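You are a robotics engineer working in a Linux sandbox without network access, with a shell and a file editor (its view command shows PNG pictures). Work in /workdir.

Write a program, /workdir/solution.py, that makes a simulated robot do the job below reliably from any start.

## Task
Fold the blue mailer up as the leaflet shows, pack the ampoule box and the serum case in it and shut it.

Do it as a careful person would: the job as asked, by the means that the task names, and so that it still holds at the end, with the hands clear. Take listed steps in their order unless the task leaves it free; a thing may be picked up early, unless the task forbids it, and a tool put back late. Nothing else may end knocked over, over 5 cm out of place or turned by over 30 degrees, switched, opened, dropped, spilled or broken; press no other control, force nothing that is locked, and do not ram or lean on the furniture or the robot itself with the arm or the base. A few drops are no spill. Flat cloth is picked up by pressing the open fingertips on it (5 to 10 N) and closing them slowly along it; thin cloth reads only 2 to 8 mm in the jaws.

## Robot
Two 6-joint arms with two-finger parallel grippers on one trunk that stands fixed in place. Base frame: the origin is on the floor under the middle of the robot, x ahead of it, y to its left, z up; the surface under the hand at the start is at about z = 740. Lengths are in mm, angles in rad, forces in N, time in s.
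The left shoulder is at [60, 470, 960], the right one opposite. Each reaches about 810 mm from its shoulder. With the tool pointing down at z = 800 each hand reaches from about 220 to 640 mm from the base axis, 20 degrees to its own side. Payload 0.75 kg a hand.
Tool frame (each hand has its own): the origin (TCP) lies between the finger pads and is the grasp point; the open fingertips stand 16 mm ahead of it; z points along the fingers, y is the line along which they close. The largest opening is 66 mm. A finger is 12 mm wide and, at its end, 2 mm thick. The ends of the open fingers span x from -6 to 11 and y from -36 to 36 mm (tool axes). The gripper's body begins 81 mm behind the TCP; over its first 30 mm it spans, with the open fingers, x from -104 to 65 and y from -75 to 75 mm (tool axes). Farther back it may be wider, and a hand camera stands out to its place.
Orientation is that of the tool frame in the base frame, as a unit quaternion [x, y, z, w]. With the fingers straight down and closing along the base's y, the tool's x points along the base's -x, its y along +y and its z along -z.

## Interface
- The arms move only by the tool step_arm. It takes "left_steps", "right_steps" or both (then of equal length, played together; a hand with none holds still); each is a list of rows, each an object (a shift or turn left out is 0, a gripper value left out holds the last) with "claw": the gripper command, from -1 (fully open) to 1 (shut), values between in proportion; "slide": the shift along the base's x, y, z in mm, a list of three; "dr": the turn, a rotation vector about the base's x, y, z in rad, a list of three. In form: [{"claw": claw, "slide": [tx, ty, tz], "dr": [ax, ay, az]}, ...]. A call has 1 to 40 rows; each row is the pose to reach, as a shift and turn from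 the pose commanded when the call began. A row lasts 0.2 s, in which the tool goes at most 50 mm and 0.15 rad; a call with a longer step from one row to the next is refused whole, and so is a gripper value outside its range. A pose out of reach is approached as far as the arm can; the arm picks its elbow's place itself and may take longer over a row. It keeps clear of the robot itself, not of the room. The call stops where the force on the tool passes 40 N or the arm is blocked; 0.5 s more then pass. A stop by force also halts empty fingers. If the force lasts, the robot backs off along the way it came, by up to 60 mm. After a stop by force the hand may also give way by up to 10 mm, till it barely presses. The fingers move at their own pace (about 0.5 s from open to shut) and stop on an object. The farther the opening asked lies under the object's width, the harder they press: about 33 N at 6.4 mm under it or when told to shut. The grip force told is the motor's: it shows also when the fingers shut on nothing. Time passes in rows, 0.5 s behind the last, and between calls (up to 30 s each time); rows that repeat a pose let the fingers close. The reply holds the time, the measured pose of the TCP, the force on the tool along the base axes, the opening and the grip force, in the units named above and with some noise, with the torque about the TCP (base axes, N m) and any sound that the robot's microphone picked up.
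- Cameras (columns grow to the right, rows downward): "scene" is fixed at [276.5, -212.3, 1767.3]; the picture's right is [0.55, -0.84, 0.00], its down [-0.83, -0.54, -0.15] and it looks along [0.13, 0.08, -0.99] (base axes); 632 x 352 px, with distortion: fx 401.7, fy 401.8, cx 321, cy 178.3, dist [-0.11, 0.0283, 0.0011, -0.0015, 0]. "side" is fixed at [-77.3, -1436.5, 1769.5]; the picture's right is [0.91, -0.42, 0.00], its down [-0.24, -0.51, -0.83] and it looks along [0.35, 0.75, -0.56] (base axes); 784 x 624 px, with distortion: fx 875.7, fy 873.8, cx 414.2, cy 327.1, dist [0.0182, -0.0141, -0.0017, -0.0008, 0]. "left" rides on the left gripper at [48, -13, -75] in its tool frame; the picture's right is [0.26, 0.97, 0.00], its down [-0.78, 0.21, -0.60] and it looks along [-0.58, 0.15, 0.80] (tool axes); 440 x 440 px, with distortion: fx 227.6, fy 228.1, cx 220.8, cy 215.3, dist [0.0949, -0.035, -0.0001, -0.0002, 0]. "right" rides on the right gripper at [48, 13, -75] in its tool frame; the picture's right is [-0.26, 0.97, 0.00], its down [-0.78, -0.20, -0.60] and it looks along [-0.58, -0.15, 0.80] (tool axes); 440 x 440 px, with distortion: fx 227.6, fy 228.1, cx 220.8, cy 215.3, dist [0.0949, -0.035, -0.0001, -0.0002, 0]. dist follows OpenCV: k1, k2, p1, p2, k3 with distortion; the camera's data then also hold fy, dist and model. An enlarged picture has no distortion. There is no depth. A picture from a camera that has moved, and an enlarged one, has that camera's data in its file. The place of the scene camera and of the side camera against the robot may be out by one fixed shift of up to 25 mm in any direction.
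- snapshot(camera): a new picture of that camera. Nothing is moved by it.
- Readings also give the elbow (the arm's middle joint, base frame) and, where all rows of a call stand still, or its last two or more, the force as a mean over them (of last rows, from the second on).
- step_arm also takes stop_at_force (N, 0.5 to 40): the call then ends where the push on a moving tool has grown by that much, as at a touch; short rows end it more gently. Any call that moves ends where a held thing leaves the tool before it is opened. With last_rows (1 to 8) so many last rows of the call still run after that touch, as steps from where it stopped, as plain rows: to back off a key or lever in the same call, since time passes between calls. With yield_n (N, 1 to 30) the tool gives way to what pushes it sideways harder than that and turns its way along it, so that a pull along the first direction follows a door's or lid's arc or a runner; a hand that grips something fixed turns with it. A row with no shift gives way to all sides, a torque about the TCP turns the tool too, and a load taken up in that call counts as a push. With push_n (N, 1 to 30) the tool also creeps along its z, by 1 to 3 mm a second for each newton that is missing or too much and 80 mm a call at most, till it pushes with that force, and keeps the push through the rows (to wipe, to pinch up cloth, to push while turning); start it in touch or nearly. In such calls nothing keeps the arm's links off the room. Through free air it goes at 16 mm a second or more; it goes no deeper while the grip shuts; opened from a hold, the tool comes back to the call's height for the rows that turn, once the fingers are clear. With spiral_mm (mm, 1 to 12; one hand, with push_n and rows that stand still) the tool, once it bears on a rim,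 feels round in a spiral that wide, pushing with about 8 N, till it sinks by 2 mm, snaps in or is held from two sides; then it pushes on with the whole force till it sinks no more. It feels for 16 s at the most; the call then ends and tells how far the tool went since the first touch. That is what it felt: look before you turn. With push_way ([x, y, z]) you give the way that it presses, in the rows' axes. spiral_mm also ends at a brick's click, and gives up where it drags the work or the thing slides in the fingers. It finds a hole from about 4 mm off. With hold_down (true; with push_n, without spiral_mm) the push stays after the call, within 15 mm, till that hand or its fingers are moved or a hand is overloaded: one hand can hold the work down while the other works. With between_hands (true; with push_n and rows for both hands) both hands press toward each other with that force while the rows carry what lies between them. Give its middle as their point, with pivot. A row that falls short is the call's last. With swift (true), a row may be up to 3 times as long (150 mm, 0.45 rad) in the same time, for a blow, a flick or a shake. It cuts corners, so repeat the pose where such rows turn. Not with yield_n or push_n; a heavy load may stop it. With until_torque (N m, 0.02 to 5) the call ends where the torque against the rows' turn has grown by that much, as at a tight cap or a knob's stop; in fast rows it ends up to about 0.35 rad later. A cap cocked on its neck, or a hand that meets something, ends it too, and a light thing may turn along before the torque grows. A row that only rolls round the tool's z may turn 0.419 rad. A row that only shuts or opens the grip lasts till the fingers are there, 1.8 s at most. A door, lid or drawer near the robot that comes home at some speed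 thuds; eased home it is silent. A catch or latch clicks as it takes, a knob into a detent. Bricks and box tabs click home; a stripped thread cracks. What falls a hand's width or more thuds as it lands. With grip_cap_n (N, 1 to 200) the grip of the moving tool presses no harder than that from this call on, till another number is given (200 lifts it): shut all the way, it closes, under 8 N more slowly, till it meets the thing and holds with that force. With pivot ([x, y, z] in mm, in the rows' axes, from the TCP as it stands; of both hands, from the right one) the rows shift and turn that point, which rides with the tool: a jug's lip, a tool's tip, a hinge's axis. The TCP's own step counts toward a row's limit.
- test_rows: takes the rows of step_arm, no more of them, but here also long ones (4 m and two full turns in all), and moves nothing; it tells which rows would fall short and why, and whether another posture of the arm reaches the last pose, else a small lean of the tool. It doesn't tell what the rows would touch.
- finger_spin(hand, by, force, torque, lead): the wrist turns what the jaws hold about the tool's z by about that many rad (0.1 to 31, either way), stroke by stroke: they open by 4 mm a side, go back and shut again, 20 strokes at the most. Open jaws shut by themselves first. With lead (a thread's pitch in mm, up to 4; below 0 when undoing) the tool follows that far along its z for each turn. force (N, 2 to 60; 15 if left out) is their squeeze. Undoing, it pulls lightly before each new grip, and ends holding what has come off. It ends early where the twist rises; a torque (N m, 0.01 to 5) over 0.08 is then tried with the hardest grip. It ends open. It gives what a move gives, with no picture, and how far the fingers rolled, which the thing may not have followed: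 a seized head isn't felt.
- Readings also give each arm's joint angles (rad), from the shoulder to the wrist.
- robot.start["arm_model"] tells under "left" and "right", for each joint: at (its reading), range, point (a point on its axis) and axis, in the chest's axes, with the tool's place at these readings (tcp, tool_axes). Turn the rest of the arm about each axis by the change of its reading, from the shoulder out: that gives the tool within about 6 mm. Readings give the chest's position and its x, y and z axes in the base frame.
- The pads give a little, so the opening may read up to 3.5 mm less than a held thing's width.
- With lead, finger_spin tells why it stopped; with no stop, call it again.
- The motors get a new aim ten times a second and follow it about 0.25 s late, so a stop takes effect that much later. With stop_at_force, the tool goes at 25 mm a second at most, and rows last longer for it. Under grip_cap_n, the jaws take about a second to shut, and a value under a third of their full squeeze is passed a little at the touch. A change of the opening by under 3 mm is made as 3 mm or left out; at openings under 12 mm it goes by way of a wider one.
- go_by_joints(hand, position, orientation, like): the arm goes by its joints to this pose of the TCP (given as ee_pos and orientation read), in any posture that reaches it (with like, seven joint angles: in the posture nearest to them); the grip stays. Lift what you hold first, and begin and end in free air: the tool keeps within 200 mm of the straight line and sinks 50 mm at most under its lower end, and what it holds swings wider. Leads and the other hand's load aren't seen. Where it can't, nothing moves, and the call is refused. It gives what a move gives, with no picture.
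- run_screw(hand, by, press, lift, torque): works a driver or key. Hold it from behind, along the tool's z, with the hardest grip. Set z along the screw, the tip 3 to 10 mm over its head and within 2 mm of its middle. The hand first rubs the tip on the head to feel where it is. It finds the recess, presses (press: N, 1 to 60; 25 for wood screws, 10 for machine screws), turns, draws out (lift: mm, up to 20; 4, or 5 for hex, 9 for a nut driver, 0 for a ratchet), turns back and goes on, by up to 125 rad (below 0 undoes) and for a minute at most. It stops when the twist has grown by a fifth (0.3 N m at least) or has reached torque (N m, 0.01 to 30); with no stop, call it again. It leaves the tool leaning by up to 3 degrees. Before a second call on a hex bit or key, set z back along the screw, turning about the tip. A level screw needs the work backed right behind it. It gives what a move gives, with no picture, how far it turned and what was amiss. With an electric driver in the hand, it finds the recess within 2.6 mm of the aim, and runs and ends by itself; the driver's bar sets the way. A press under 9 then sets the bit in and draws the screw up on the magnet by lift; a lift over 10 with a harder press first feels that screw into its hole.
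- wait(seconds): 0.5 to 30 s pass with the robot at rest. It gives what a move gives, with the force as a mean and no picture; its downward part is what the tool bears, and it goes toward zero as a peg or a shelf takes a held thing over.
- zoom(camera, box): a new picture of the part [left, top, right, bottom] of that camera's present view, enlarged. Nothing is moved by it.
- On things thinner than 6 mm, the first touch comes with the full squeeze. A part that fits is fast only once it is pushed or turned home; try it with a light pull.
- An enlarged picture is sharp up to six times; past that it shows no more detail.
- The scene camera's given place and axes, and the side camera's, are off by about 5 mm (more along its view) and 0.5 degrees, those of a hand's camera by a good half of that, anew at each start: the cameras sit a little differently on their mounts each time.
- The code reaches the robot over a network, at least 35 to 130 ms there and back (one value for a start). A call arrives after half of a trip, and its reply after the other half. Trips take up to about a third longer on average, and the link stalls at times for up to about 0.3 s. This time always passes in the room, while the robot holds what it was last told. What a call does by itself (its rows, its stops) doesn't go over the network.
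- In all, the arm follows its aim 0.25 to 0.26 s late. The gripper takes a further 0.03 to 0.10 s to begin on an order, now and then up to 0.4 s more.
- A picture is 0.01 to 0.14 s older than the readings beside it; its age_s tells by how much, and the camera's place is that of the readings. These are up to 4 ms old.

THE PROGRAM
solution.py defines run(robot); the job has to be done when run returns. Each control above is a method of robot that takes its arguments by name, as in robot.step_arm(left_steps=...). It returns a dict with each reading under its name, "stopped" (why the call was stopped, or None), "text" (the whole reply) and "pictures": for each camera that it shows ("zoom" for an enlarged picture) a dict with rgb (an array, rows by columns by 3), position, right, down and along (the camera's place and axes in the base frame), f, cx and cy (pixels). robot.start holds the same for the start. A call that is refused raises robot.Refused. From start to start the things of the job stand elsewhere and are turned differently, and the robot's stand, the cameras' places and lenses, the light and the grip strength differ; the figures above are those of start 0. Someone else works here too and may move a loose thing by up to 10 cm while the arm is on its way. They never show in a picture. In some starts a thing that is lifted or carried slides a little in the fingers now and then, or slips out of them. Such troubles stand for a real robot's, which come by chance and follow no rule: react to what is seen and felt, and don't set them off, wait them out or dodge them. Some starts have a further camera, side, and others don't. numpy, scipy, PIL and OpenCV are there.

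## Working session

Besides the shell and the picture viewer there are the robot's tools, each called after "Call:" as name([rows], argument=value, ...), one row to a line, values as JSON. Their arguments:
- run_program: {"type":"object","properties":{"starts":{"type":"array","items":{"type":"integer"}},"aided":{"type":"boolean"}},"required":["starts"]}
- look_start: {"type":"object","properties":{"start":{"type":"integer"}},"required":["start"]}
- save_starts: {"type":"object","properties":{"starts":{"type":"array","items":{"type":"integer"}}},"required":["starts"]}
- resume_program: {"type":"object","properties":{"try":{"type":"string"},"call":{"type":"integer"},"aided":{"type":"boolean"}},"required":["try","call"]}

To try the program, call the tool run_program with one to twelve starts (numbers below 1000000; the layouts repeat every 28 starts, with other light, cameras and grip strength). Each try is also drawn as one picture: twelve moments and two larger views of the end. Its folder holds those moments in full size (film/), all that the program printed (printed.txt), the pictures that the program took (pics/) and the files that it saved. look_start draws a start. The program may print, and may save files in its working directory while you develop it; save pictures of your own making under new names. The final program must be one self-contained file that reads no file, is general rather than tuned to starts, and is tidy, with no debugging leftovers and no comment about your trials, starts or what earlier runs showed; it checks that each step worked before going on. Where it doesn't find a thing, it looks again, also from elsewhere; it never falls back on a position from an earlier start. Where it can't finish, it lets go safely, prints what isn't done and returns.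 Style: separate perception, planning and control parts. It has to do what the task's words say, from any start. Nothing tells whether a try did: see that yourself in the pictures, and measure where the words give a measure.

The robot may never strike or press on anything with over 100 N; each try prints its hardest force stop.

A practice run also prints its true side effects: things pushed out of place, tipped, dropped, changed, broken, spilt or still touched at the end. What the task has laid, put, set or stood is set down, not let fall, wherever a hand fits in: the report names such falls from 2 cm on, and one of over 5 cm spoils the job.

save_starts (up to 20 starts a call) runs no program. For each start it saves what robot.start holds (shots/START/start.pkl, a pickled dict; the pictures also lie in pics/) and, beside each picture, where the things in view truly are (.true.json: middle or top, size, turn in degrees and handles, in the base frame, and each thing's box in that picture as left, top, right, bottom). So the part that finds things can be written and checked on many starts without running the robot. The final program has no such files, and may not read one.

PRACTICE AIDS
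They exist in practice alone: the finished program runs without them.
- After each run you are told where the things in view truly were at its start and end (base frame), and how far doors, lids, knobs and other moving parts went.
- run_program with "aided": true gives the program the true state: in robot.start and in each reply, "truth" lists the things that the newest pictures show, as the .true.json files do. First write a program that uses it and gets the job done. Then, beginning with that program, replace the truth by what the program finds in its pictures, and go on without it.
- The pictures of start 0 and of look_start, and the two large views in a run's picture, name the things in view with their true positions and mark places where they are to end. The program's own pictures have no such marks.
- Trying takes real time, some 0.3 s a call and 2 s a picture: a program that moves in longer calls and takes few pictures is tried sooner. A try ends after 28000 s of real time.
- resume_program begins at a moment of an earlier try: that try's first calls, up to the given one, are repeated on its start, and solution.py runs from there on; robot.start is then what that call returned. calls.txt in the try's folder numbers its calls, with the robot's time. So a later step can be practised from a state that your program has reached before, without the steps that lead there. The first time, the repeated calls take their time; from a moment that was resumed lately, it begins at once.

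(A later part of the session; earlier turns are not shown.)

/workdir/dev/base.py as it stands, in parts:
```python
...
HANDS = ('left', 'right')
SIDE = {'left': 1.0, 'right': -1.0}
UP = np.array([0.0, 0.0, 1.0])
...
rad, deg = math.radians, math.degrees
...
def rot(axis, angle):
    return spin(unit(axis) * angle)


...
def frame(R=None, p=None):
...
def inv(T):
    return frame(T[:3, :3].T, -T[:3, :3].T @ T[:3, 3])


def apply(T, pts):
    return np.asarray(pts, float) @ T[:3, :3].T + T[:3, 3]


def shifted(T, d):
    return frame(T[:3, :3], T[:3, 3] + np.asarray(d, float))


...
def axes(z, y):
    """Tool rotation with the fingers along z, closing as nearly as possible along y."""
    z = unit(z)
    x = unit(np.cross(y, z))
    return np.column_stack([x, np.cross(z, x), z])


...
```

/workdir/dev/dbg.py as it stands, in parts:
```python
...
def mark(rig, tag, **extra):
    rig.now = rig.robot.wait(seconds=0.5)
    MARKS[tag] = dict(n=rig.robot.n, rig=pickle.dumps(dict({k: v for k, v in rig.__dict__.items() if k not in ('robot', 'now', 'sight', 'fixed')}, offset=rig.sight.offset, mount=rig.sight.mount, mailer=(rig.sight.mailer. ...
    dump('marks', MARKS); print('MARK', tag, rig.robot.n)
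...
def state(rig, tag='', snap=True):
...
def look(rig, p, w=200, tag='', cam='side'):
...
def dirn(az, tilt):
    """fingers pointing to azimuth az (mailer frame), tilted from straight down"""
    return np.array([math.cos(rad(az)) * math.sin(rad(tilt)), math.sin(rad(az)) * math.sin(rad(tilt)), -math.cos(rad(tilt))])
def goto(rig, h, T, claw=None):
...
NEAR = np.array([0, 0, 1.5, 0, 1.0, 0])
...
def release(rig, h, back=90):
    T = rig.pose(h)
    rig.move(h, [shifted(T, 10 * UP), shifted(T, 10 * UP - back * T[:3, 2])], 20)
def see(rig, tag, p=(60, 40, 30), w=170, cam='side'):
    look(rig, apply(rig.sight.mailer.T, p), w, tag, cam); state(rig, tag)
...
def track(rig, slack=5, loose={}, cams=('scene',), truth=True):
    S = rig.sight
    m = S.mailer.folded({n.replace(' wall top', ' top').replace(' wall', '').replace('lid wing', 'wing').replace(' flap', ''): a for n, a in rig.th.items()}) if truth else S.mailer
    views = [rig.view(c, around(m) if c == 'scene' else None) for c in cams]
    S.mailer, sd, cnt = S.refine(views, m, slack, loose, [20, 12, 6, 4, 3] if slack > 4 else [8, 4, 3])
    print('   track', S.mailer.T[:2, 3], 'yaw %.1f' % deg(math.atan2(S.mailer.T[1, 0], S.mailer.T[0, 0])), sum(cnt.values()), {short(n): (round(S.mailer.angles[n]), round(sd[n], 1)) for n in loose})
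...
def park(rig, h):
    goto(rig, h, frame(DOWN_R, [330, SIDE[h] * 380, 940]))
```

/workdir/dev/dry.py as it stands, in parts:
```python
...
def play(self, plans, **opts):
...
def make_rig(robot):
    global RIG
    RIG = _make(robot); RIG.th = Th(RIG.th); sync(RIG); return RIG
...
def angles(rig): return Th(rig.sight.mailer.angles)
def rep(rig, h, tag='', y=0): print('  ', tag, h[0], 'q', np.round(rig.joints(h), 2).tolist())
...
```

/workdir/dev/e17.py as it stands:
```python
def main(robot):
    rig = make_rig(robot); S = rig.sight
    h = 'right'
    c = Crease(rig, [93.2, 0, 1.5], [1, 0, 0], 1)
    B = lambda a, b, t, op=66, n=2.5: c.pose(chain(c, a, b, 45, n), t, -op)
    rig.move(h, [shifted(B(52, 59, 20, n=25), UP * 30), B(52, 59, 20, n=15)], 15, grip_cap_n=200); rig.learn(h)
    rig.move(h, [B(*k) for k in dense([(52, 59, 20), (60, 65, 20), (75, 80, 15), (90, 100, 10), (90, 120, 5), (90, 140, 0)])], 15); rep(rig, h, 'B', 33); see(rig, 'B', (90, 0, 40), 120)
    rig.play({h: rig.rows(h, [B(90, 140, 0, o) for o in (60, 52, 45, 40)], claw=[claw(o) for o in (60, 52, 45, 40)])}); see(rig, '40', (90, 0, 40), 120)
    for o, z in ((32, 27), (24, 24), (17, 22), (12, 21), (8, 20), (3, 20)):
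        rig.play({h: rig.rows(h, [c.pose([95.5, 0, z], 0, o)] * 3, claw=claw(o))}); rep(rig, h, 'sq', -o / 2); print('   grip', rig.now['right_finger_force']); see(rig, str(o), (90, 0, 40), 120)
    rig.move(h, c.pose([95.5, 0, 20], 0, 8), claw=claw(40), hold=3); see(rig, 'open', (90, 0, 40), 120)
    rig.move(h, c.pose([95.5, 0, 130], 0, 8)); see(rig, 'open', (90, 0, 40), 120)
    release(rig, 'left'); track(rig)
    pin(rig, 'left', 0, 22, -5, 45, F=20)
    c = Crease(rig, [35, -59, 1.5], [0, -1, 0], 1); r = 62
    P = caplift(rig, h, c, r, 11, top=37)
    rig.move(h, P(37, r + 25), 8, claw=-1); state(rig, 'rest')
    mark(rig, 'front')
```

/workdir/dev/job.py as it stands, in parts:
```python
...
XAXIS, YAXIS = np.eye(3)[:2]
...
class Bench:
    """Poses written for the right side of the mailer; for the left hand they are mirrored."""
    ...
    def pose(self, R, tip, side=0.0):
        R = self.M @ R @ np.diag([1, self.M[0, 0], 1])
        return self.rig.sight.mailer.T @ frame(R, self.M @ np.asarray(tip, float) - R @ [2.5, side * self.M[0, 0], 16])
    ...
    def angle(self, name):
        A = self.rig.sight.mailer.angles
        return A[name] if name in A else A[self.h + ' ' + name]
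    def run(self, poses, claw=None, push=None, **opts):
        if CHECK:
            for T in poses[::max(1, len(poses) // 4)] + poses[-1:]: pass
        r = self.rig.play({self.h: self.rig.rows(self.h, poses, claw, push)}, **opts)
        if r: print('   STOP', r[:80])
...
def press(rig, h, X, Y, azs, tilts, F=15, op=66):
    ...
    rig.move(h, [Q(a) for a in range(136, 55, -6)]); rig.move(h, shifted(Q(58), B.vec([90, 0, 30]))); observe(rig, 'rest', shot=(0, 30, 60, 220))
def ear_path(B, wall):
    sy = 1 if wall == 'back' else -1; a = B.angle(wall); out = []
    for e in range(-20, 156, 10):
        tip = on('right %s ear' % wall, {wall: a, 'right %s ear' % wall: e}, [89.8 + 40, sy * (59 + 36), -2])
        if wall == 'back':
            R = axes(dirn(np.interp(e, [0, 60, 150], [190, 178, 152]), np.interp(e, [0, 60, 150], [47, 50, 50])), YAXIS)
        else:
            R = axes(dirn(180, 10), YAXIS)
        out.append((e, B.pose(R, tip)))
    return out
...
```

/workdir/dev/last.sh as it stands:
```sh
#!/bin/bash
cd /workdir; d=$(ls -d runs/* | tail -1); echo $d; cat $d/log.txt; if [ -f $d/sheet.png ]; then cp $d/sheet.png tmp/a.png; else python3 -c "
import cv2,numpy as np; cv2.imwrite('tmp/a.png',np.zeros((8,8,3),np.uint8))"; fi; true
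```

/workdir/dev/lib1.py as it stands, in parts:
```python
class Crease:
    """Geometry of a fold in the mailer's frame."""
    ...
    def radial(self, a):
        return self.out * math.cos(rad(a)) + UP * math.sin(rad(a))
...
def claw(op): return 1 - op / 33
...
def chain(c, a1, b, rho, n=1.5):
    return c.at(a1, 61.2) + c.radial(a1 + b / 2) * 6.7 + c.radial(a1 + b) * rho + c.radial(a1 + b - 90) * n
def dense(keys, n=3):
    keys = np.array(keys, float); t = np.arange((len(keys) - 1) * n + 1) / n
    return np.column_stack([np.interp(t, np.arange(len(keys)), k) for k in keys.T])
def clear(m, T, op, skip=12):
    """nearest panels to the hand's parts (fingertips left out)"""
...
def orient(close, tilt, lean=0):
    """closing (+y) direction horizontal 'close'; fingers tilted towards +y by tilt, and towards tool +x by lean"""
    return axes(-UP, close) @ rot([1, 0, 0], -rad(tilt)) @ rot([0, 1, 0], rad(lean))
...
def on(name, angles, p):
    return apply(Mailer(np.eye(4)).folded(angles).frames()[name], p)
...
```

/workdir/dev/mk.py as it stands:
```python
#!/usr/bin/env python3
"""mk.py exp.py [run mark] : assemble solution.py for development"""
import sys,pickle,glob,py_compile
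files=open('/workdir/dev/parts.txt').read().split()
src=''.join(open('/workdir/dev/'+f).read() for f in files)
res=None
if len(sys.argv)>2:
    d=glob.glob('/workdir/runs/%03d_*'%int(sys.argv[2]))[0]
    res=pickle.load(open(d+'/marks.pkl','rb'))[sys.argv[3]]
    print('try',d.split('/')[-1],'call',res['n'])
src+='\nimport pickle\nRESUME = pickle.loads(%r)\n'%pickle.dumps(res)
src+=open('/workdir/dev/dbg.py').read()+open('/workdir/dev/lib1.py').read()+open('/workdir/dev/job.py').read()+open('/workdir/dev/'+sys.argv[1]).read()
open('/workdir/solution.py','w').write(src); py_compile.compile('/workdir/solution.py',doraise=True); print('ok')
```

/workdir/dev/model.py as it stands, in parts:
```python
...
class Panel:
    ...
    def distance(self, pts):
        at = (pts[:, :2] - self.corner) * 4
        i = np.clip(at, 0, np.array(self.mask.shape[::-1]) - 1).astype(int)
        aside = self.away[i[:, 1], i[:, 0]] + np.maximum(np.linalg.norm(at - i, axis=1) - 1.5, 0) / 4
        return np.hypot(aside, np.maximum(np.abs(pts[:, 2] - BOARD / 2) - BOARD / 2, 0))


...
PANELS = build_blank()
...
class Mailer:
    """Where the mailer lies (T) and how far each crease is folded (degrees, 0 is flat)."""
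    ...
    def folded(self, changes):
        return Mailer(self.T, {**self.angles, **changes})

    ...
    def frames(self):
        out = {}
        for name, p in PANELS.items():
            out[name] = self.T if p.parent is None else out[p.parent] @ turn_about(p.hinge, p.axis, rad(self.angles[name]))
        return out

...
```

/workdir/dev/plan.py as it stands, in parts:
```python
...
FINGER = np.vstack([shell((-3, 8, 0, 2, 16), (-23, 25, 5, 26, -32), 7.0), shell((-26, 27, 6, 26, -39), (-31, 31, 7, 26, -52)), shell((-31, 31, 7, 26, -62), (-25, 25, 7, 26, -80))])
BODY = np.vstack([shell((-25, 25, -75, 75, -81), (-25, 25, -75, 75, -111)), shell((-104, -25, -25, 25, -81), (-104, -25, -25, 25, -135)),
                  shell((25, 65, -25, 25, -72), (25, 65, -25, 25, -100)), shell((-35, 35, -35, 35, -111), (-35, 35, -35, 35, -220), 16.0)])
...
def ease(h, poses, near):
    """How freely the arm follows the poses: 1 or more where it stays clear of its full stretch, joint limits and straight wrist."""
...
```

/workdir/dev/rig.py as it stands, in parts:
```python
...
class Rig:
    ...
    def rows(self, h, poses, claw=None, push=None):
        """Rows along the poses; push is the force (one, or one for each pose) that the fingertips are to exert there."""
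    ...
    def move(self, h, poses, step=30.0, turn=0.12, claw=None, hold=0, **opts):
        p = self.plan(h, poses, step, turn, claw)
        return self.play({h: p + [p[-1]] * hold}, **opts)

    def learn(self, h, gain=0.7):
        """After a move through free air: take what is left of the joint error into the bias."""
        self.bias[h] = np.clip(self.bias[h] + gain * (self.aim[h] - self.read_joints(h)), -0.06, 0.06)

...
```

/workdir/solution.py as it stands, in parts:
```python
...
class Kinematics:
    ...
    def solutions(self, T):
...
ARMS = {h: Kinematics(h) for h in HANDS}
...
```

```bash
cd /workdir/dev
cat > dp.py <<'E'
"""offline search for tool orientations along a tip path"""
exec(open('/workdir/dev/off.py').read())
class Spy: pass
RESUME=None
for f in ('dbg.py','lib1.py','job.py'): exec(open('/workdir/dev/'+f).read())
class R0:
    class sight: mailer=None
def rig_at(x=382,y=-60,yaw=-90,angles={}):
    r=R0(); r.sight=type('S',(),{})(); r.sight.mailer=Mailer(frame(rot(UP,rad(yaw)),[x,y,740])).folded(angles); return r
def gaps(m,T,op,target=(),skip=10):
    fin=FINGER[FINGER[:,2]<16-skip]+[0,op/2,0]; fin=np.vstack([fin,fin*[1,-1,1]])
    F=m.frames(); Wf,Wb=apply(T,fin),apply(T,BODY)
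    df={n:PANELS[n].distance(apply(inv(F[n]),Wf)).min() for n in F}; db=min(PANELS[n].distance(apply(inv(F[n]),Wb)).min() for n in F)
    stand=np.maximum(Wb[:,0]-185,Wb[:,2]-835).min()
    return min(v for n,v in df.items() if n not in target), min([df[n] for n in target] or [9]), min(db,Wb[:,2].min()-740,stand+10)
def R_of(az,tilt,roll):
    d=dirn(az,tilt); return rot(d,rad(roll))@axes(d,[math.cos(rad(az+270)),math.sin(rad(az+270)),0])
E
cat > t6.py <<'E'
exec(open('/workdir/dev/dp.py').read())
base={'front':66,'right wing':15,'right top':8,'right inner':5}
for e in (-20,20,60,100,130,158):
    res=[]
    for az in range(110,230,15):
      for tilt in (15,25,35,45,55):
        for roll in (0,45,90,135,180,225,270,315):
            R=R_of(az,tilt,roll); sc=[]
            for w in (55,68):
                rig=rig_at(angles={**base,'back':w,'right back ear':e})
                tip=on('right back ear',{'back':w,'right back ear':e},[89.8+40,59+34,-2])
                es=min(ease(h,[Bench(rig,h).pose(R,tip)],NEAR) for h in HANDS)
                if es<0.9: sc=None;break
                g=gaps(rig.sight.mailer,Bench(rig,'right').pose(R,tip),0,['right back ear'],14)
                sc.append((g[0],g[1],g[2],es))
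                if g[2]<12: sc=None;break
            if sc:
                s=np.min(sc,0); res.append((min(s[0]/10,s[2]/25,s[3]/1.2,(s[1]+1)/2),az,tilt,roll,s))
    res.sort(key=lambda r:-r[0]); print('e',e)
    for r in res[:7]: print('   %.2f'%r[0],r[1:])
E
time python3 t6.py
```

```text
e -20
   0.83 (170, 45, 315, array([16.9,  3.4, 20.8,  1.4]))
   0.80 (170, 45, 135, array([14. ,  3.7, 20.1,  1.4]))
   0.77 (170, 45, 225, array([13.9,  4.6, 19.4,  1.4]))
   0.76 (185, 55, 180, array([25.1,  2.6, 18.9,  2.1]))
   0.76 (200, 55, 180, array([28.8,  2.4, 18.9,  1.2]))
   0.75 (170, 45, 45, array([16.3,  4.4, 18.8,  1.4]))
   0.71 (185, 55, 225, array([25.1,  2.2, 17.7,  2. ]))
e 20
   1.27 (185, 55, 135, array([27.3,  2.6, 31.8,  2.1]))
   1.18 (185, 55, 90, array([30.6,  2. , 29.5,  2.1]))
   1.18 (185, 55, 270, array([30.2,  2.3, 29.5,  2.2]))
   1.10 (170, 45, 90, array([26.8,  1.8, 27.8,  1.3]))
   1.08 (170, 45, 180, array([26.4,  2. , 27.1,  1.3]))
   1.05 (170, 45, 270, array([26.5,  1.8, 26.2,  1.3]))
   1.02 (200, 55, 90, array([22.5,  3. , 25.4,  1.9]))
e 60
   1.13 (170, 55, 225, array([37.4,  5.6, 28.2,  1.6]))
   1.06 (170, 55, 180, array([30.2,  6.3, 26.4,  1.6]))
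   1.05 (185, 55, 180, array([19.8,  8.1, 26.4,  2.1]))
   1.04 (170, 45, 270, array([22.7,  5.4, 39.6,  1.2]))
   1.03 (170, 45, 0, array([24.3,  4.9, 36.5,  1.2]))
   1.03 (170, 45, 180, array([22.5,  4.7, 38.8,  1.2]))
   1.03 (170, 35, 0, array([19.2,  4. , 27.1,  1.2]))
e 100
   1.22 (110, 15, 0, array([33.3,  4.6, 30.5,  1.6]))
   1.20 (110, 15, 45, array([36.1,  4.1, 30. ,  1.6]))
   1.15 (110, 15, 90, array([33. ,  3.3, 28.8,  1.6]))
   1.11 (125, 15, 270, array([29.2,  3.9, 27.8,  1.5]))
   1.11 (170, 55, 180, array([27.5, 13.1, 27.8,  1.4]))
   1.04 (110, 15, 270, array([31.6,  3.4, 26.1,  1.6]))
   1.03 (170, 55, 270, array([26. , 13.6, 25.9,  1.5]))
e 130
   1.14 (110, 15, 0, array([30.1,  6. , 28.6,  1.7]))
   1.13 (110, 15, 45, array([30.2,  5.8, 28.2,  1.7]))
   1.02 (110, 15, 90, array([30.3,  6.2, 25.4,  1.7]))
   0.96 (110, 25, 135, array([34.6,  8.2, 39.5,  1.2]))
   0.96 (110, 25, 180, array([33.2,  8.1, 24.9,  1.2]))
   0.96 (110, 25, 90, array([34.1,  8.4, 44.3,  1.2]))
   0.95 (110, 15, 270, array([29.8,  6. , 23.8,  1.7]))
e 158
   1.02 (110, 25, 135, array([19.9,  8.5, 28.4,  1.2]))
   1.01 (110, 25, 90, array([19.5,  8.8, 30.9,  1.2]))
   1.00 (110, 25, 45, array([20. ,  8.3, 29.5,  1.2]))
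   0.99 (110, 25, 270, array([19.1,  8.7, 29.3,  1.2]))
   0.99 (110, 25, 315, array([20.2,  8.6, 28.3,  1.2]))
   0.95 (110, 25, 0, array([19.3,  8.4, 23.8,  1.2]))
   0.80 (110, 45, 180, array([26. , 15.2, 20.7,  1. ]))
real	0m5.975s
user	0m6.023s
sys	0m0.048s
```

```bash
cd /workdir/dev; cat > t6.py <<'E'
exec(open('/workdir/dev/dp.py').read())
base={'front':66,'right wing':15,'right top':8,'right inner':5}
def test(name,keys):
    print(name)
    for e,r,s,az,tilt,roll in keys:
        R=R_of(az,tilt,roll); sc=[]
        for w in (55,68):
            rig=rig_at(angles={**base,'back':w,'right back ear':e})
            tip=on('right back ear',{'back':w,'right back ear':e},[89.8+r,59+s,-2])
            es=min(ease(h,[Bench(rig,h).pose(R,tip)],NEAR) for h in HANDS)
            sc.append((*gaps(rig.sight.mailer,Bench(rig,'right').pose(R,tip),0,['right back ear'],14),es))
        print('  ',e,az,tilt,roll,np.min(sc,0))
test('A',[(e,r,s,175,t,180) for e,r,s,t in ((-12,38,40,52),(20,38,38,55),(60,38,34,58),(100,38,30,58),(130,35,30,60),(145,32,30,60),(158,30,30,60))])
test('B',[(e,r,s,az,t,0) for e,r,s,az,t in ((-12,40,40,172,42),(20,40,38,170,40),(60,40,34,170,32),(80,40,34,160,20),(100,40,34,135,14),(130,40,34,112,15),(158,40,34,108,22))])
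test('C',[(e,r,s,az,t,ro) for e,r,s,az,t,ro in ((-12,40,40,172,44,-45),(20,40,38,170,42,-45),(60,40,34,170,32,-45),(80,40,34,160,20,-45),(100,40,34,135,14,-45),(130,40,34,112,15,-45),(158,40,34,108,22,-45))])
test('D',[(e,r,s,az,t,ro) for e,r,s,az,t,ro in ((-12,40,40,172,44,45),(20,40,38,170,42,45),(60,40,34,170,32,45),(80,40,34,160,20,45),(100,40,34,135,14,45),(130,40,34,112,15,45),(158,40,34,108,22,45))])
E
time python3 t6.py
```

```text
A
   -12 175 52 180 [28.9  4.  19.7  1.7]
   20 175 55 180 [30.8  2.1 21.3  1.8]
   60 175 58 180 [27.5  5.7 20.4  1.8]
   100 175 58 180 [24.  12.5 24.5  1.7]
   130 175 60 180 [14.8  9.7 11.   1.8]
   145 175 60 180 [7.1 7.1 7.3 1.8]
   158 175 60 180 [2.  2.5 5.4 1.8]
B
   -12 172 42 0 [23.3  6.6  9.6  1.5]
   20 170 40 0 [22.3  4.4 16.4  1.3]
   60 170 32 0 [18.3  4.1 22.3  1.3]
   80 160 20 0 [25.3  4.5  3.8  1.4]
   100 135 14 0 [28.9  5.  15.8 -1. ]
   130 112 15 0 [29.8  6.  28.3  1.7]
   158 108 22 0 [18.5  7.6 26.9  1.4]
C
   -12 172 44 -45 [13.4  6.6 23.3  1.5]
   20 170 42 -45 [23.1  3.7 24.   1.3]
   60 170 32 -45 [23.6  2.6  7.   1.3]
   80 160 20 -45 [20.3  3.4  1.   1.4]
   100 135 14 -45 [30.8  4.5  9.7  1.6]
   130 112 15 -45 [30.5  6.  22.7 -1. ]
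   158 108 22 -45 [18.8  7.7 24.4  1.4]
D
   -12 172 44 45 [14.2  7.3 16.1  1.5]
   20 170 42 45 [26.2  4.5 18.3  1.3]
   60 170 32 45 [27.   4.5  8.9  1.3]
   80 160 20 45 [22.7  5.   7.1  1. ]
   100 135 14 45 [34.2  5.5 16.6  1.5]
   130 112 15 45 [30.3  5.8 28.2  1.7]
   158 108 22 45 [18.6  7.5 26.9  1.4]
real	0m0.493s
user	0m0.654s
sys	0m0.040s
```

```bash
cd /workdir/dev; python3 - <<'E'
s=open('job.py').read()
i=s.index('def ear_path')
s=s[:i]+'''def R_of(az, tilt, roll):
    d = dirn(az, tilt); return rot(d, rad(roll)) @ axes(d, [math.cos(rad(az + 270)), math.sin(rad(az + 270)), 0])
def fit(rig, loose, tag='', slack=3, shot=None, cams=('scene',)):
    state(rig, tag); rig.sight.mailer = rig.sight.mailer.folded(angles(rig)); track(rig, slack, loose, cams)
    if shot is not None: look(rig, apply(rig.sight.mailer.T, shot[:3]), shot[3], tag)
def ear_path(B, wall, a, top=152):
    sy = 1 if wall == 'back' else -1; out = []
    for e in [-12, 0, *np.linspace(10, top, 14)]:
        if wall == 'back':
            r, s = np.interp(e, [100, 150], [38, 32]), np.interp(e, [0, 100], [40, 30])
            R = R_of(np.interp(e, [90, 150], [175, 168]), np.interp(e, [-12, 60, 130], [52, 58, 60]), 180)
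        else:
            r, s, R = 40, 36, axes(dirn(180, 10), YAXIS)
        out.append((e, B.pose(R, on('right %s ear' % wall, {wall: a, 'right %s ear' % wall: e}, [89.8 + r, sy * (59 + s), -2]))))
    return out
def fold_ears(rig, h, walls=None):
    B = Bench(rig, h)
    for wall in ('back', 'front'):
        path = ear_path(B, wall, B.angle(wall) if walls is None else walls); name = '%s %s ear' % (h, wall)
        if 'Fake' in globals():
            for e, T in path[::3]: print('     ', name, round(e), clear(rig.sight.mailer.folded({name: max(e, 0)}), T, 0), '%.1f' % ease(h, [T], NEAR))
        path = [T for _, T in path]
        goto(rig, h, shifted(path[0], -path[0][:3, 2] * 70), claw=1); rig.move(h, path[0], 20); rig.learn(h)
        rig.move(h, path); state(rig, name)
        rig.move(h, path[:7:-1] + [shifted(path[8], -path[8][:3, 2] * 70)]); fit(rig, {name: 8, wall: 8}, 'rest')
R_G = R_of(180, 70.5, 180)
def gpose(B, z, X=78):
    return B.pose(R_G, np.array([X, 0, z]) - R_G @ [5.5, 0, 0])
def straddle(rig, h):
    B = Bench(rig, h)
    goto(rig, h, gpose(B, 110, 120), claw=-1); rig.move(h, gpose(B, 78), 15); rig.learn(h)
    B.run([gpose(B, z) for z in (73, 69, 66, 66, 66)], push=np.outer([0, 0, 1, 3, 4], -UP))
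def cinch(rig, h, a, b, F=10):
    B = Bench(rig, h); O = np.linspace(a, b, 1 + round(abs(a - b) / 6))
    B.run([gpose(B, np.interp(o, [13, 40, 66], [57, 63, 66])) for o in O], claw=[claw(o) for o in O], push=np.outer(np.interp(O, [13, 66], [F, 4]), -UP))
'''
open('job.py','w').write(s)
E
cat > e27.py <<'E'
def main(robot):
    rig = make_rig(robot); fit(rig, {'back': 8, 'front': 8})
    fold_ears(rig, 'right'); mark(rig, 'rears')
    if 'Fake' in globals(): rig.sight.mailer = rig.sight.mailer.folded({'right back ear': 75, 'right front ear': 75})
    straddle(rig, 'right'); rep(rig, 'right', 'g'); see(rig, 'g', (60, 0, 40), 130)
    for a, b in ((66, 50), (50, 32), (32, 14)):
        cinch(rig, 'right', a, b); rep(rig, 'right', 'g'); see(rig, 'g%d' % b, (60, 0, 40), 130)
    release(rig, 'left'); fit(rig, {'back': 8, 'front': 8}); mark(rig, 'g')
    if 'Fake' in globals(): rig.sight.mailer = rig.sight.mailer.folded({'back': 89, 'front': 89})
    fold_ears(rig, 'left'); see(rig, 'lears', (0, 0, 40), 160); mark(rig, 'ears')
E
python3 mk.py e27.py 39 back; python3 dry.py | grep -v ' q ' | awk '!s[$0]++'
```

```text
try 039_start1 call 275
ok
      right back ear -12 +:RBE 0 -:RBE 5 2.1
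      right back ear 21 +:RBE 0 -:RBE 1 2.2
      right back ear 54 +:RBE 0 -:RBE 3 2.2
      right back ear 86  2.2
      right back ear 119  2.1
      right back ear 152 body:RW 10 2.0
      right front ear -12 +:RFE 0 -:RFE 4 1.4
      right front ear 21 +:RFE 0 -:RFE 0 1.5
      right front ear 54 +:RFE 1 -:RFE 0 1.6
      right front ear 86 +:RFE 0 -:RFE 0 1.8
      right front ear 119 +:RFE 2 -:RFE 0 1.8
      right front ear 152 +:RFE 5 -:RFE 0 1.8
      left back ear -12 -:LBE 0 1.7
      left back ear 21 -:LBE 0 1.8
      left back ear 54 -:LBE 2 1.8
      left back ear 86 body:LW 7 1.8
      left back ear 119 +:LBE 5 body:LW 2 1.7
      left back ear 152 +:B 3 +:L 4 +:LBE 0 +:LW 0 body:L 12 body:LW 0 1.6
      left front ear -12 -:LFE 0 1.8
      left front ear 21 +:LFE 0 -:LFE 0 1.9
      left front ear 54 +:LFE 0 -:LFE 0 body:LW 2 2.1
      left front ear 86 +:LFE 0 -:LFE 0 body:L 7 body:LW 2 2.2
      left front ear 119 +:LFE 0 -:LFE 1 body:L 0 body:T 10 body:LW 0 2.3
      left front ear 152 +:F 5 +:LFE 0 -:LFE 2 body:L 9 body:LW 9 2.3
```

```bash
cd /workdir/dev; python3 - <<'E'
s=open('job.py').read()
s=s.replace("R = R_of(np.interp(e, [90, 150], [175, 168])","R = rot(XAXIS, rad(max(0, a - 64))) @ R_of(np.interp(e, [90, 150], [175, 168])")
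s=s.replace("r, s, R = 40, 36, axes(dirn(180, 10), YAXIS)","r, s, R = 40, 36, rot(XAXIS, rad(8)) @ axes(dirn(180, 14), YAXIS)")
open('job.py','w').write(s)
s=open('e27.py').read()
s=s.replace("(32, 14)):","(32, 14), (14, 50)):").replace("{'back': 89, 'front': 89}","{'back': 74, 'front': 74}")
open('e27.py','w').write(s)
E
python3 mk.py e27.py 39 back; python3 dry.py | grep -v ' q ' | awk '!s[$0]++' | grep -v '   right'
```

```text
try 039_start1 call 275
ok
      left back ear -12 +:LBE 4 -:LBE 0 1.5
      left back ear 21 +:LBE 1 -:LBE 0 1.6
      left back ear 54 +:LBE 3 -:LBE 0 1.7
      left back ear 86  1.7
      left back ear 119  1.6
      left back ear 152 body:LW 10 1.5
      left front ear -12 -:LFE 0 1.2
      left front ear 21 +:LFE 0 -:LFE 0 1.3
      left front ear 54 +:LFE 0 -:LFE 0 1.5
      left front ear 86 +:LFE 0 -:LFE 0 1.6
      left front ear 119 +:LFE 0 -:LFE 2 1.7
      left front ear 152 +:LFE 0 -:LFE 3 1.8
```

Call:
resume_program(try="039_start1", call=275, aided=true)

```text
start 1: the program ran to its end; ended at 485 s after 108 calls; force stops 0; side effects: trial box right back ear is still touched; picture: runs/040_start1/film.png
truly, at the start (base frame, mm): blue mailer middle [380.0, -159.0, 741.0], turned -94.0 degrees; ampoule box middle [359.0, 198.0, 749.0], turned 43.0 degrees; blue mailer inside top [384.0, -160.0, 743.0], turned -94.0 degrees; serum case middle [412.0, -496.0, 749.0], turned 93.0 degrees; blue mailer left inner wall middle [392.0, 31.0, 741.0], turned to 0.0 degrees (shut 90.0, open 0.0); blue mailer left wall top middle [390.0, -2.0, 741.0], turned to 0.0 degrees (shut 90.0, open 0.0); blue mailer left outer wall middle [388.0, -36.0, 741.0], turned to -0.0 degrees (shut 90.0, open 0.0);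 blue mailer left front ear middle [299.0, -38.0, 741.0], turned to -0.0 degrees (shut 90.0, open 0.0); blue mailer right inner wall middle [367.0, -350.0, 741.0], turned to 0.0 degrees (shut 90.0, open 0.0); blue mailer right wall top middle [369.0, -317.0, 741.0], turned to 0.0 degrees (shut 90.0, open 0.0); blue mailer left back ear middle [475.0, -49.0, 741.0], turned to 0.0 degrees (shut 90.0, open 0.0); blue mailer right outer wall middle [372.0, -283.0, 741.0], turned to -0.0 degrees (shut 90.0, open 0.0); blue mailer right back ear middle [460.0, -281.0, 741.0], turned to 0.0 degrees (shut 90.0, open 0.0); blue mailer right front ear middle [284.0, -269.0, 741.0], turned to -0.0 degrees (shut 90.0, open 0.0); blue mailer front wall middle [291.0, -154.0, 741.0], turned to 0.0 degrees (shut 90.0, open 0.0); blue mailer back wall middle [469.0, -165.0, 741.0], turned to -0.0 degrees (shut 90.0, open 0.0)
truly, at the end (base frame, mm): blue mailer middle [351.0, -109.0, 744.0], turned -77.0 degrees; ampoule box middle [555.0, 246.0, 749.0], turned 45.0 degrees; blue mailer inside top [355.0, -109.0, 746.0], turned -77.0 degrees; serum case middle [412.0, -496.0, 749.0], turned 93.0 degrees; blue mailer right back ear middle [437.0, -189.0, 780.0], turned to 74.3 degrees (shut 90.0, open 0.0); blue mailer right front ear middle [330.0, -213.0, 783.0], turned to 75.6 degrees (shut 90.0, open 0.0); blue mailer back wall middle [432.0, -91.0, 761.0], turned to 41.3 degrees (shut 90.0, open 0.0); blue mailer front wall middle [284.0, -125.0, 775.0], turned to 68.6 degrees (shut 90.0, open 0.0); blue mailer right outer wall middle [379.0, -230.0, 744.0], turned to 0.0 degrees (shut 90.0, open 0.0); blue mailer left inner wall middle [309.0, 77.0, 749.0], turned to 3.0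 degrees (shut 90.0, open 0.0); blue mailer left wall top middle [316.0, 45.0, 745.0], turned to 4.9 degrees (shut 90.0, open 0.0); blue mailer right wall top middle [386.0, -263.0, 745.0], turned to 7.3 degrees (shut 90.0, open 0.0); blue mailer left outer wall middle [324.0, 12.0, 744.0], turned to 0.0 degrees (shut 90.0, open 0.0); blue mailer left back ear middle [406.0, 22.0, 759.0], turned to -1.5 degrees (shut 90.0, open 0.0); blue mailer left front ear middle [259.0, -11.0, 774.0], turned to -0.8 degrees (shut 90.0, open 0.0); blue mailer lid middle [499.0, -76.0, 815.0], turned to -0.4 degrees (shut 90.0, open 0.0)
truly, parts that move: blue mailer left inner wall turns from 90 (shut) to 0 (open) degrees: 0 at the start, 0 to 17.3 on the way, 3 at the end; blue mailer left wall top turns from 90 (shut) to 0 (open) degrees: 0 at the start, -0.2 to 24.8 on the way, 4.9 at the end; blue mailer left outer wall turns from 90 (shut) to 0 (open) degrees: -0 at the start, -1.9 to 11.1 on the way, 0 at the end; blue mailer left front ear turns from 90 (shut) to 0 (open) degrees: -0 at the start, -0.9 to 0.3 on the way, -0.8 at the end; blue mailer right inner wall turns from 90 (shut) to 0 (open) degrees: 0 at the start, 0 to 19.6 on the way, 5.3 at the end; blue mailer right wall top turns from 90 (shut) to 0 (open) degrees: 0 at the start, 0 to 24.3 on the way, 7.3 at the end; blue mailer left back ear turns from 90 (shut) to 0 (open) degrees: 0 at the start, -1.8 to 0.1 on the way, -1.5 at the end; blue mailer right outer wall turns from 90 (shut) to 0 (open) degrees: -0 at the start, -0.1 to 11 on the way, 0 at the end
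```

```bash
cd /workdir; dev/last.sh | cut -c1-200
```

```text
runs/040_start1
[] t=391 ([382.0, -60.0, 742.0], -90.0, 0) BW=65 FW=69 LBE=-1 RBE=-1 RIW=5 RLW=14 RWT=7
   track [381.8 -58.8] yaw -89.8 [541. 491.] {'B': (60, np.float64(0.1)), 'F': (69, np.float64(0.3))}
[right back ear] t=404 ([382.0, -60.0, 742.0], -90.0, 0) BW=53 LBE=-1 RBE=144 RLW=14 RWT=7
[rest] t=408 ([382.0, -60.0, 742.0], -90.0, 0) LBE=-1 RBE=75 RIW=5 RLW=14 RWT=7
   track [382.5 -58.5] yaw -89.8 [525. 515.] {'RBE': (74, np.float64(0.8)), 'B': (52, np.float64(0.2))}
[right front ear] t=423 ([381.0, -60.0, 742.0], -90.0, 0) BW=53 FW=61 LBE=-1 RBE=75 RFE=149 RIW=5 RWT=7
[rest] t=426 ([381.0, -60.0, 742.0], -90.0, 0) FW=61 LBE=-1 RBE=75 RFE=78 RIW=5 RWT=7
   track [382.4 -59.1] yaw -89.8 [435. 408.] {'RFE': (78, np.float64(5.8)), 'F': (61, np.float64(0.4))}
MARK rears 310
  g r tip [75.3  0.7 70.2] aim [77.7 -2.  65.6] F [ 2.3 -1.4  9.2] q 1.78 1.10 -2.72 op 65.2  
[g] t=441 ([381.0, -60.0, 742.0], -90.0, 0) BW=53 FW=61 LBE=-1 RBE=75 RFE=78 RIW=5 RWT=7
  g r tip [75.8 -0.2 67.9] aim [78.4 -3.  61.3] F [ 1.6 -1.8 10.8] q 1.78 1.10 -2.72 op 49.5  
[g50] t=443 ([381.0, -60.0, 742.0], -90.0, 0) FW=64 LBE=-1 RBE=74 RFE=78 RIW=5 RLW=14 RWT=7
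  g r tip [77.2  1.9 63.7] aim [79.2 -4.1 55.6] F [ 2.5 -2.  11. ] q 1.78 1.09 -2.73 op 31.0  
[g32] t=444 ([381.0, -60.0, 742.0], -90.0, 0) FW=72 LBE=-1 RBE=73 RFE=77 RIW=5 RLW=14 RWT=7
  g r tip [78.9  3.3 55.9] aim [80.1 -5.2 48.9] F [ 2.8 -0.3  8.9] q 1.78 1.09 -2.74 op 13.2  
[g14] t=446 ([381.0, -60.0, 742.0], -90.0, 0) FW=82 LBE=-1 LOW=-1 RBE=73 RFE=75 RIW=5 RLW=14 RWT=7
  g r tip [78.   2.  66.5] aim [78.4 -3.  61.3] F [-1.7  8.7 -2.1] q 1.78 1.10 -2.72 op 49.5  
[g50] t=449 ([379.0, -60.0, 742.0], -90.0, 0) BW=48 FW=65 LBE=-1 RBE=74 RFE=76 RIW=5 RWT=7
[] t=451 ([378.0, -60.0, 742.0], -91.0, 0) BW=48 FW=66 LIW=3 LWT=5 RBE=74 RFE=75 RIW=5 RLW=14 RWT=7
   track [379.4 -58.9] yaw -90.5 [569. 543.] {'B': (47, np.float64(0.2)), 'F': (66, np.float64(0.3))}
MARK g 350
[left back ear] t=461 ([355.0, -110.0, 742.0], -80.0, 0) BW=33 FW=71 LBE=-1 LIW=3 LWT=5 RBE=75 RFE=90 RWT=7
[rest] t=464 ([351.0, -109.0, 744.0], -77.0, 2) BW=39 FW=69 LBE=-2 LIW=3 RBE=75 RFE=77 RIW=5 RLW=14 RWT=7
   track [378.7 -57.8] yaw -90.4 [624.  47.] {'LBE': (-2, np.float64(8.0)), 'B': (42, np.float64(1.5))}
[left front ear] t=480 ([351.0, -109.0, 744.0], -77.0, 3) BW=41 FW=69 LBE=-2 LIW=3 LWT=5 RBE=74 RFE=76 RWT=7
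[rest] t=483 ([351.0, -109.0, 744.0], -77.0, 3) BW=41 FW=69 LBE=-2 LIW=3 LWT=5 RBE=74 RFE=76 RWT=7
   track [378.3 -56.5] yaw -90.3 [578.  50.] {'LFE': (-1, np.float64(8.0)), 'F': (71, np.float64(2.1))}
[lears] t=483 ([351.0, -109.0, 744.0], -77.0, 3) BW=41 FW=69 LBE=-2 LIW=3 LWT=5 RBE=74 RFE=76 RWT=7
MARK ears 383
```

View /workdir/tmp/a.png

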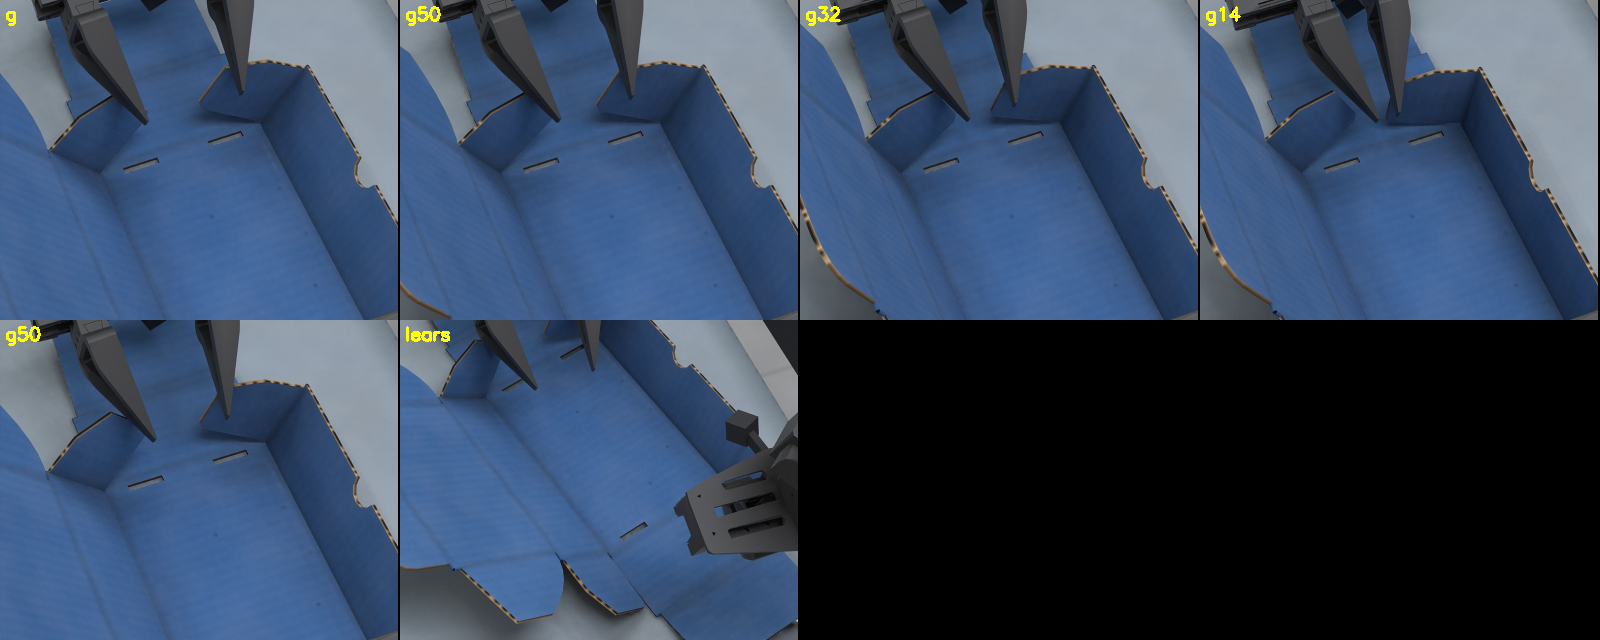

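```bash
cd /workdir/dev; cat >> job.py <<'E'
class Side:
    def __init__(self, rig, h, Y=0.0):
        self.B, self.rig, self.h, self.Y = Bench(rig, h), rig, h, Y
        self.c = Crease(rig, [93.2, Y, 1.5], [1, 0, 0], 1)
    def pose(self, tip, tilt, side, lean=0):
        return self.B.pose(rot(XAXIS, rad(lean)) @ orient(XAXIS, -tilt), tip, side)
    def A(self, a, b, lean=0):
        c = self.c
        return self.pose(chain(c, a, b, 60.5) + c.radial(245) * 12 if a + b < 115 else chain(c, a, b, 48), 25, 33, lean)
    def Bp(self, a, b, t, op=66, n=2.5, lean=0):
        return self.pose(chain(self.c, a, b, 45, n), t, -op / 2, lean)
def prefold(rig, h, lean=0):
    s = Side(rig, h); c = s.c; b = s.B.angle('inner') + s.B.angle('top')
    e = chain(c, 0, b, 60.5)
    goto(rig, h, s.pose([e[0] + 15, 0, 70], 25, 33), claw=-1); rig.move(h, s.pose([e[0] + 10, 0, 12], 25, 33), 15); rig.learn(h)
    rig.move(h, [s.pose([e[0] + 4, 0, 1.5], 25, 33), s.pose([e[0] - 6, 0, 1.5], 25, 33)], 5)
    for keys in ([(0, b, 0), (10, 22, 0), (20, 32, 0), (35, 50, 0), (50, 65, lean / 2), (70, 75, lean), (88, 90, lean)], [(88, 90, lean), (90, 105, lean), (90, 120, lean)]):
        rig.move(h, [s.A(*k) for k in dense(keys)], 15); see(rig, 'A %d' % keys[-1][1], (-SIDE[h] * 90, 0, 50), 130)
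    rig.move(h, [s.pose(chain(c, 80, 70, 48, 25), 25, 33, lean), s.pose(chain(c, 45, 55, 48, 40), 25, 33, lean)]); see(rig, 'rest', (-SIDE[h] * 90, 0, 50), 130)
E
cat > e28.py <<'E'
def main(robot):
    rig = make_rig(robot); h = 'right'
    park(rig, h); release(rig, 'left'); press(rig, 'left', 55, 0, (0, -15), (20, 28), op=40); fit(rig, {'back': 8, 'front': 8})
    prefold(rig, h); mark(rig, 'prefold')
    s = Side(rig, h); B = s.Bp; shot = lambda t: see(rig, t, (90, 0, 45), 90)
    rig.move(h, [shifted(B(52, 59, 20, n=25), UP * 30), B(52, 59, 20, n=15)], 15); rig.learn(h)
    rig.move(h, [B(*k) for k in dense([(52, 59, 20), (60, 65, 20), (75, 80, 15), (90, 100, 10), (90, 120, 5)])], 15); rep(rig, h, 'B', -33); shot('B120')
    rig.move(h, [B(*k) for k in dense([(90, 120, 5), (90, 140, 0)])], 15); rep(rig, h, 'B', -33); shot('B140')
    rig.play({h: rig.rows(h, [B(90, 140, 0, o) for o in (60, 52, 45, 40)], claw=[claw(o) for o in (60, 52, 45, 40)])}); shot('40'); mark(rig, 'B')
    for o, z in ((32, 27), (24, 24), (17, 22), (12, 21), (8, 20), (3, 20)):
        rig.play({h: rig.rows(h, [s.pose([95.5, 0, z], 0, o / 2)] * 3, claw=claw(o))}); rep(rig, h, 'sq', o / 2); print('   grip', rig.now['right_finger_force']); shot(str(o))
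    rig.move(h, s.pose([95.5, 0, 20], 0, 4), claw=claw(40), hold=3); shot('open')
E
python3 mk.py e28.py 40 rears; python3 dry.py | grep -v ' q ' | awk '!s[$0]++'
```

```text
try 040_start1 call 310
ok
   press left 55 0 az 0 tilt 20 
   !! ['right'] line [1053, 1045, 741] ['q4 0.04']
   !! ['right'] line [1053, 1048, 590] ['hands 1.18']
   !! ['right'] line [1053, 1048, 590] ['hands 0.90']
   !! ['right'] line [1053, 1049, 590] ['hands 1.49']Traceback (most recent call last):
  File "/workdir/dev/dry.py", line 39, in <module>
    main(Fake())
    ~~~~^^^^^^^^
  File "<string>", line 1056, in main
  File "<string>", line 589, in move
  File "<string>", line 586, in plan
  File "<string>", line 559, in rows
Unreachable: right hand
```

```bash
cd /workdir/dev; cat > t6.py <<'E'
exec(open('/workdir/dev/dp.py').read())
np.set_printoptions(precision=2)
rig=rig_at()
for h in HANDS:
  for flip in (1,-1):
    for tip,tilt,lean in (([230,0,2],25,0),([150,0,100],25,0),([50,0,90],25,0),([95,0,20],0,0),([95,0,20],0,14)):
        T=Bench(rig,h).pose(rot(XAXIS,rad(lean))@orient(XAXIS*flip,-tilt*flip),tip,33*flip)
        print(h,flip,tip,[q[3:] for q in ARMS[h].solutions(T) if q[4]>0], 'camera to', 'lid' if T[0,0]>0 else 'front')
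E
python3 t6.py; sed -n '1045,1056p' ../solution.py | cut -c1-120
```

```text
left 1 [230, 0, 2] [array([ 0.73,  0.53, -3.11])] camera to lid
left 1 [150, 0, 100] [array([ 0.44,  0.78, -2.63])] camera to lid
left 1 [50, 0, 90] [array([ 0.34,  0.89, -2.39])] camera to lid
left 1 [95, 0, 20] [array([-0.  ,  1.23, -2.17])] camera to lid
left 1 [95, 0, 20] [array([-0.25,  1.  , -1.96])] camera to lid
left -1 [230, 0, 2] [array([0.72, 0.54, 0.04])] camera to front
left -1 [150, 0, 100] [array([0.44, 0.79, 0.51])] camera to front
left -1 [50, 0, 90] [array([0.34, 0.9 , 0.75])] camera to front
left -1 [95, 0, 20] [array([-0.  ,  1.25,  0.96])] camera to front
left -1 [95, 0, 20] [array([-0.25,  1.01,  1.17])] camera to front
right 1 [230, 0, 2] [array([0.84, 0.56, 2.77])] camera to lid
right 1 [150, 0, 100] [array([ 0.55,  0.75, -2.96])] camera to lid
right 1 [50, 0, 90] [array([ 0.47,  0.74, -2.7 ])] camera to lid
right 1 [95, 0, 20] [array([ 0.  ,  0.92, -2.31])] camera to lid
right 1 [95, 0, 20] [array([-0.31,  0.69, -2.  ])] camera to lid
right -1 [230, 0, 2] [array([ 0.83,  0.57, -0.36])] camera to front
right -1 [150, 0, 100] [array([0.55, 0.76, 0.18])] camera to front
right -1 [50, 0, 90] [array([0.47, 0.75, 0.44])] camera to front
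right -1 [95, 0, 20] [array([0.  , 0.93, 0.82])] camera to front
right -1 [95, 0, 20] [array([-0.3 ,  0.7 ,  1.12])] camera to front
    goto(rig, h, s.pose([e[0] + 15, 0, 70], 25, 33), claw=-1); rig.move(h, s.pose([e[0] + 10, 0, 12], 25, 33), 15); rig.
    rig.move(h, [s.pose([e[0] + 4, 0, 1.5], 25, 33), s.pose([e[0] - 6, 0, 1.5], 25, 33)], 5)
    for keys in ([(0, b, 0), (10, 22, 0), (20, 32, 0), (35, 50, 0), (50, 65, lean / 2), (70, 75, lean), (88, 90, lean)],
        rig.move(h, [s.A(*k) for k in dense(keys)], 15); see(rig, 'A %d' % keys[-1][1], (-SIDE[h] * 90, 0, 50), 130)
    rig.move(h, [s.pose(chain(c, 80, 70, 48, 25), 25, 33, lean), s.pose(chain(c, 45, 55, 48, 40), 25, 33, lean)]); see(r
def main(robot):
    rig = make_rig(robot); h = 'right'
    park(rig, h); release(rig, 'left'); press(rig, 'left', 55, 0, (0, -15), (20, 28), op=40); fit(rig, {'back': 8, 'fron
    prefold(rig, h); mark(rig, 'prefold')
    s = Side(rig, h); B = s.Bp; shot = lambda t: see(rig, t, (90, 0, 45), 90)
    rig.move(h, [shifted(B(52, 59, 20, n=25), UP * 30), B(52, 59, 20, n=15)], 15); rig.learn(h)
    rig.move(h, [B(*k) for k in dense([(52, 59, 20), (60, 65, 20), (75, 80, 15), (90, 100, 10), (90, 120, 5)])], 15); re
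```

```bash
cd /workdir/dev; python3 - <<'E'
s=open('job.py').read()
i=s.index('class Side:')
s=s[:i]+'''class Side:
    def __init__(self, rig, h, Y=0.0, flip=-1):
        self.B, self.rig, self.h, self.Y, self.flip = Bench(rig, h), rig, h, Y, flip
        self.c = Crease(rig, [93.2, Y, 1.5], [1, 0, 0], 1)
    def pose(self, tip, tilt, side, lean=0):
        return self.B.pose(rot(XAXIS, rad(lean)) @ orient(XAXIS * self.flip, -tilt * self.flip), tip, side * self.flip)
    def A(self, a, b, op=66):
        c = self.c
        return self.pose(chain(c, a, b, 60.5) + c.radial(245) * 12 if a + b < 115 else chain(c, a, b, 48), 25, op / 2)
    def Bp(self, a, b, t, op=66, n=2.5, lean=0):
        return self.pose(chain(self.c, a, b, 45, n), t, -op / 2, lean)
def prefold(rig, h):
    s = Side(rig, h); c = s.c; b = s.B.angle('inner') + s.B.angle('top')
    e = chain(c, 0, b, 60.5)
    goto(rig, h, s.pose([e[0] + 15, 0, 70], 25, 33), claw=-1); rig.move(h, s.pose([e[0] + 10, 0, 12], 25, 33), 15); rig.learn(h)
    rig.move(h, [s.pose([e[0] + 4, 0, 1.5], 25, 33), s.pose([e[0] - 6, 0, 1.5], 25, 33)], 5)
    K = np.vstack([dense([(0, b, 66), (10, 22, 66), (20, 32, 66), (35, 50, 66), (50, 65, 66), (70, 75, 66)], 5), dense([(70, 75, 66), (88, 90, 40), (90, 105, 20), (90, 120, 20)], 4)])
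    s.B.run([s.A(*k) for k in K], claw=[claw(k[2]) for k in K]); see(rig, 'A', (-SIDE[h] * 90, 0, 50), 130)
    rig.move(h, [s.pose(chain(c, 80, 70, 48, 25), 25, 10), s.pose(chain(c, 45, 55, 48, 40), 25, 10)]); see(rig, 'rest', (-SIDE[h] * 90, 0, 50), 130)
'''
open('job.py','w').write(s)
s=open('e28.py').read()
s=s.replace("B(52, 59, 20, n=15)], 15)","B(52, 59, 20, n=15)], 15, claw=-1)").replace(", -33); shot",", 33); shot").replace("'sq', o / 2","'sq', -o / 2").replace("(0, -15), (20, 28)","(0, -15), (26,)")
open('e28.py','w').write(s)
E
python3 mk.py e28.py 40 rears; python3 dry.py | grep -v ' q ' | awk '!s[$0]++'
```

```text
try 040_start1 call 310
ok
   press left 55 0 az 0 tilt 26 
   !! ['right'] line [1053, 1048, 911] ['hands 2.39']
   !! ['right'] line [1053, 1049, 590] ['hands 31.16']
   !! ['right'] line [1056, 590] ['hands 12.60']
   !! ['right'] line [1057, 590] ['hands 10.51']
   !! ['right'] line [1058] ['hands 2.62']
   !! ['right'] line [1060] ['hands 5.12']
   grip 0.2
   !! ['right'] line [1060] ['hands 6.05']
   !! ['right'] line [1060] ['hands 9.24']
   !! ['right'] line [1060] ['hands 11.77']
   !! ['right'] line [1060] ['hands 13.87']
   !! ['right'] line [1060] ['hands 16.29']
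   !! ['right'] line [1061, 590] ['hands 13.87']
```

```bash
cd /workdir/dev; sed -i "s/press(rig, 'left', 55, 0, (0, -15), (26,)/press(rig, 'left', 76, 0, (0,), (33,)/" e28.py; python3 mk.py e28.py 40 rears; python3 dry.py | grep -v ' q ' | awk '!s[$0]++'
```

```text
try 040_start1 call 310
ok
   press left 76 0 az 0 tilt 33 
   grip 0.2
```

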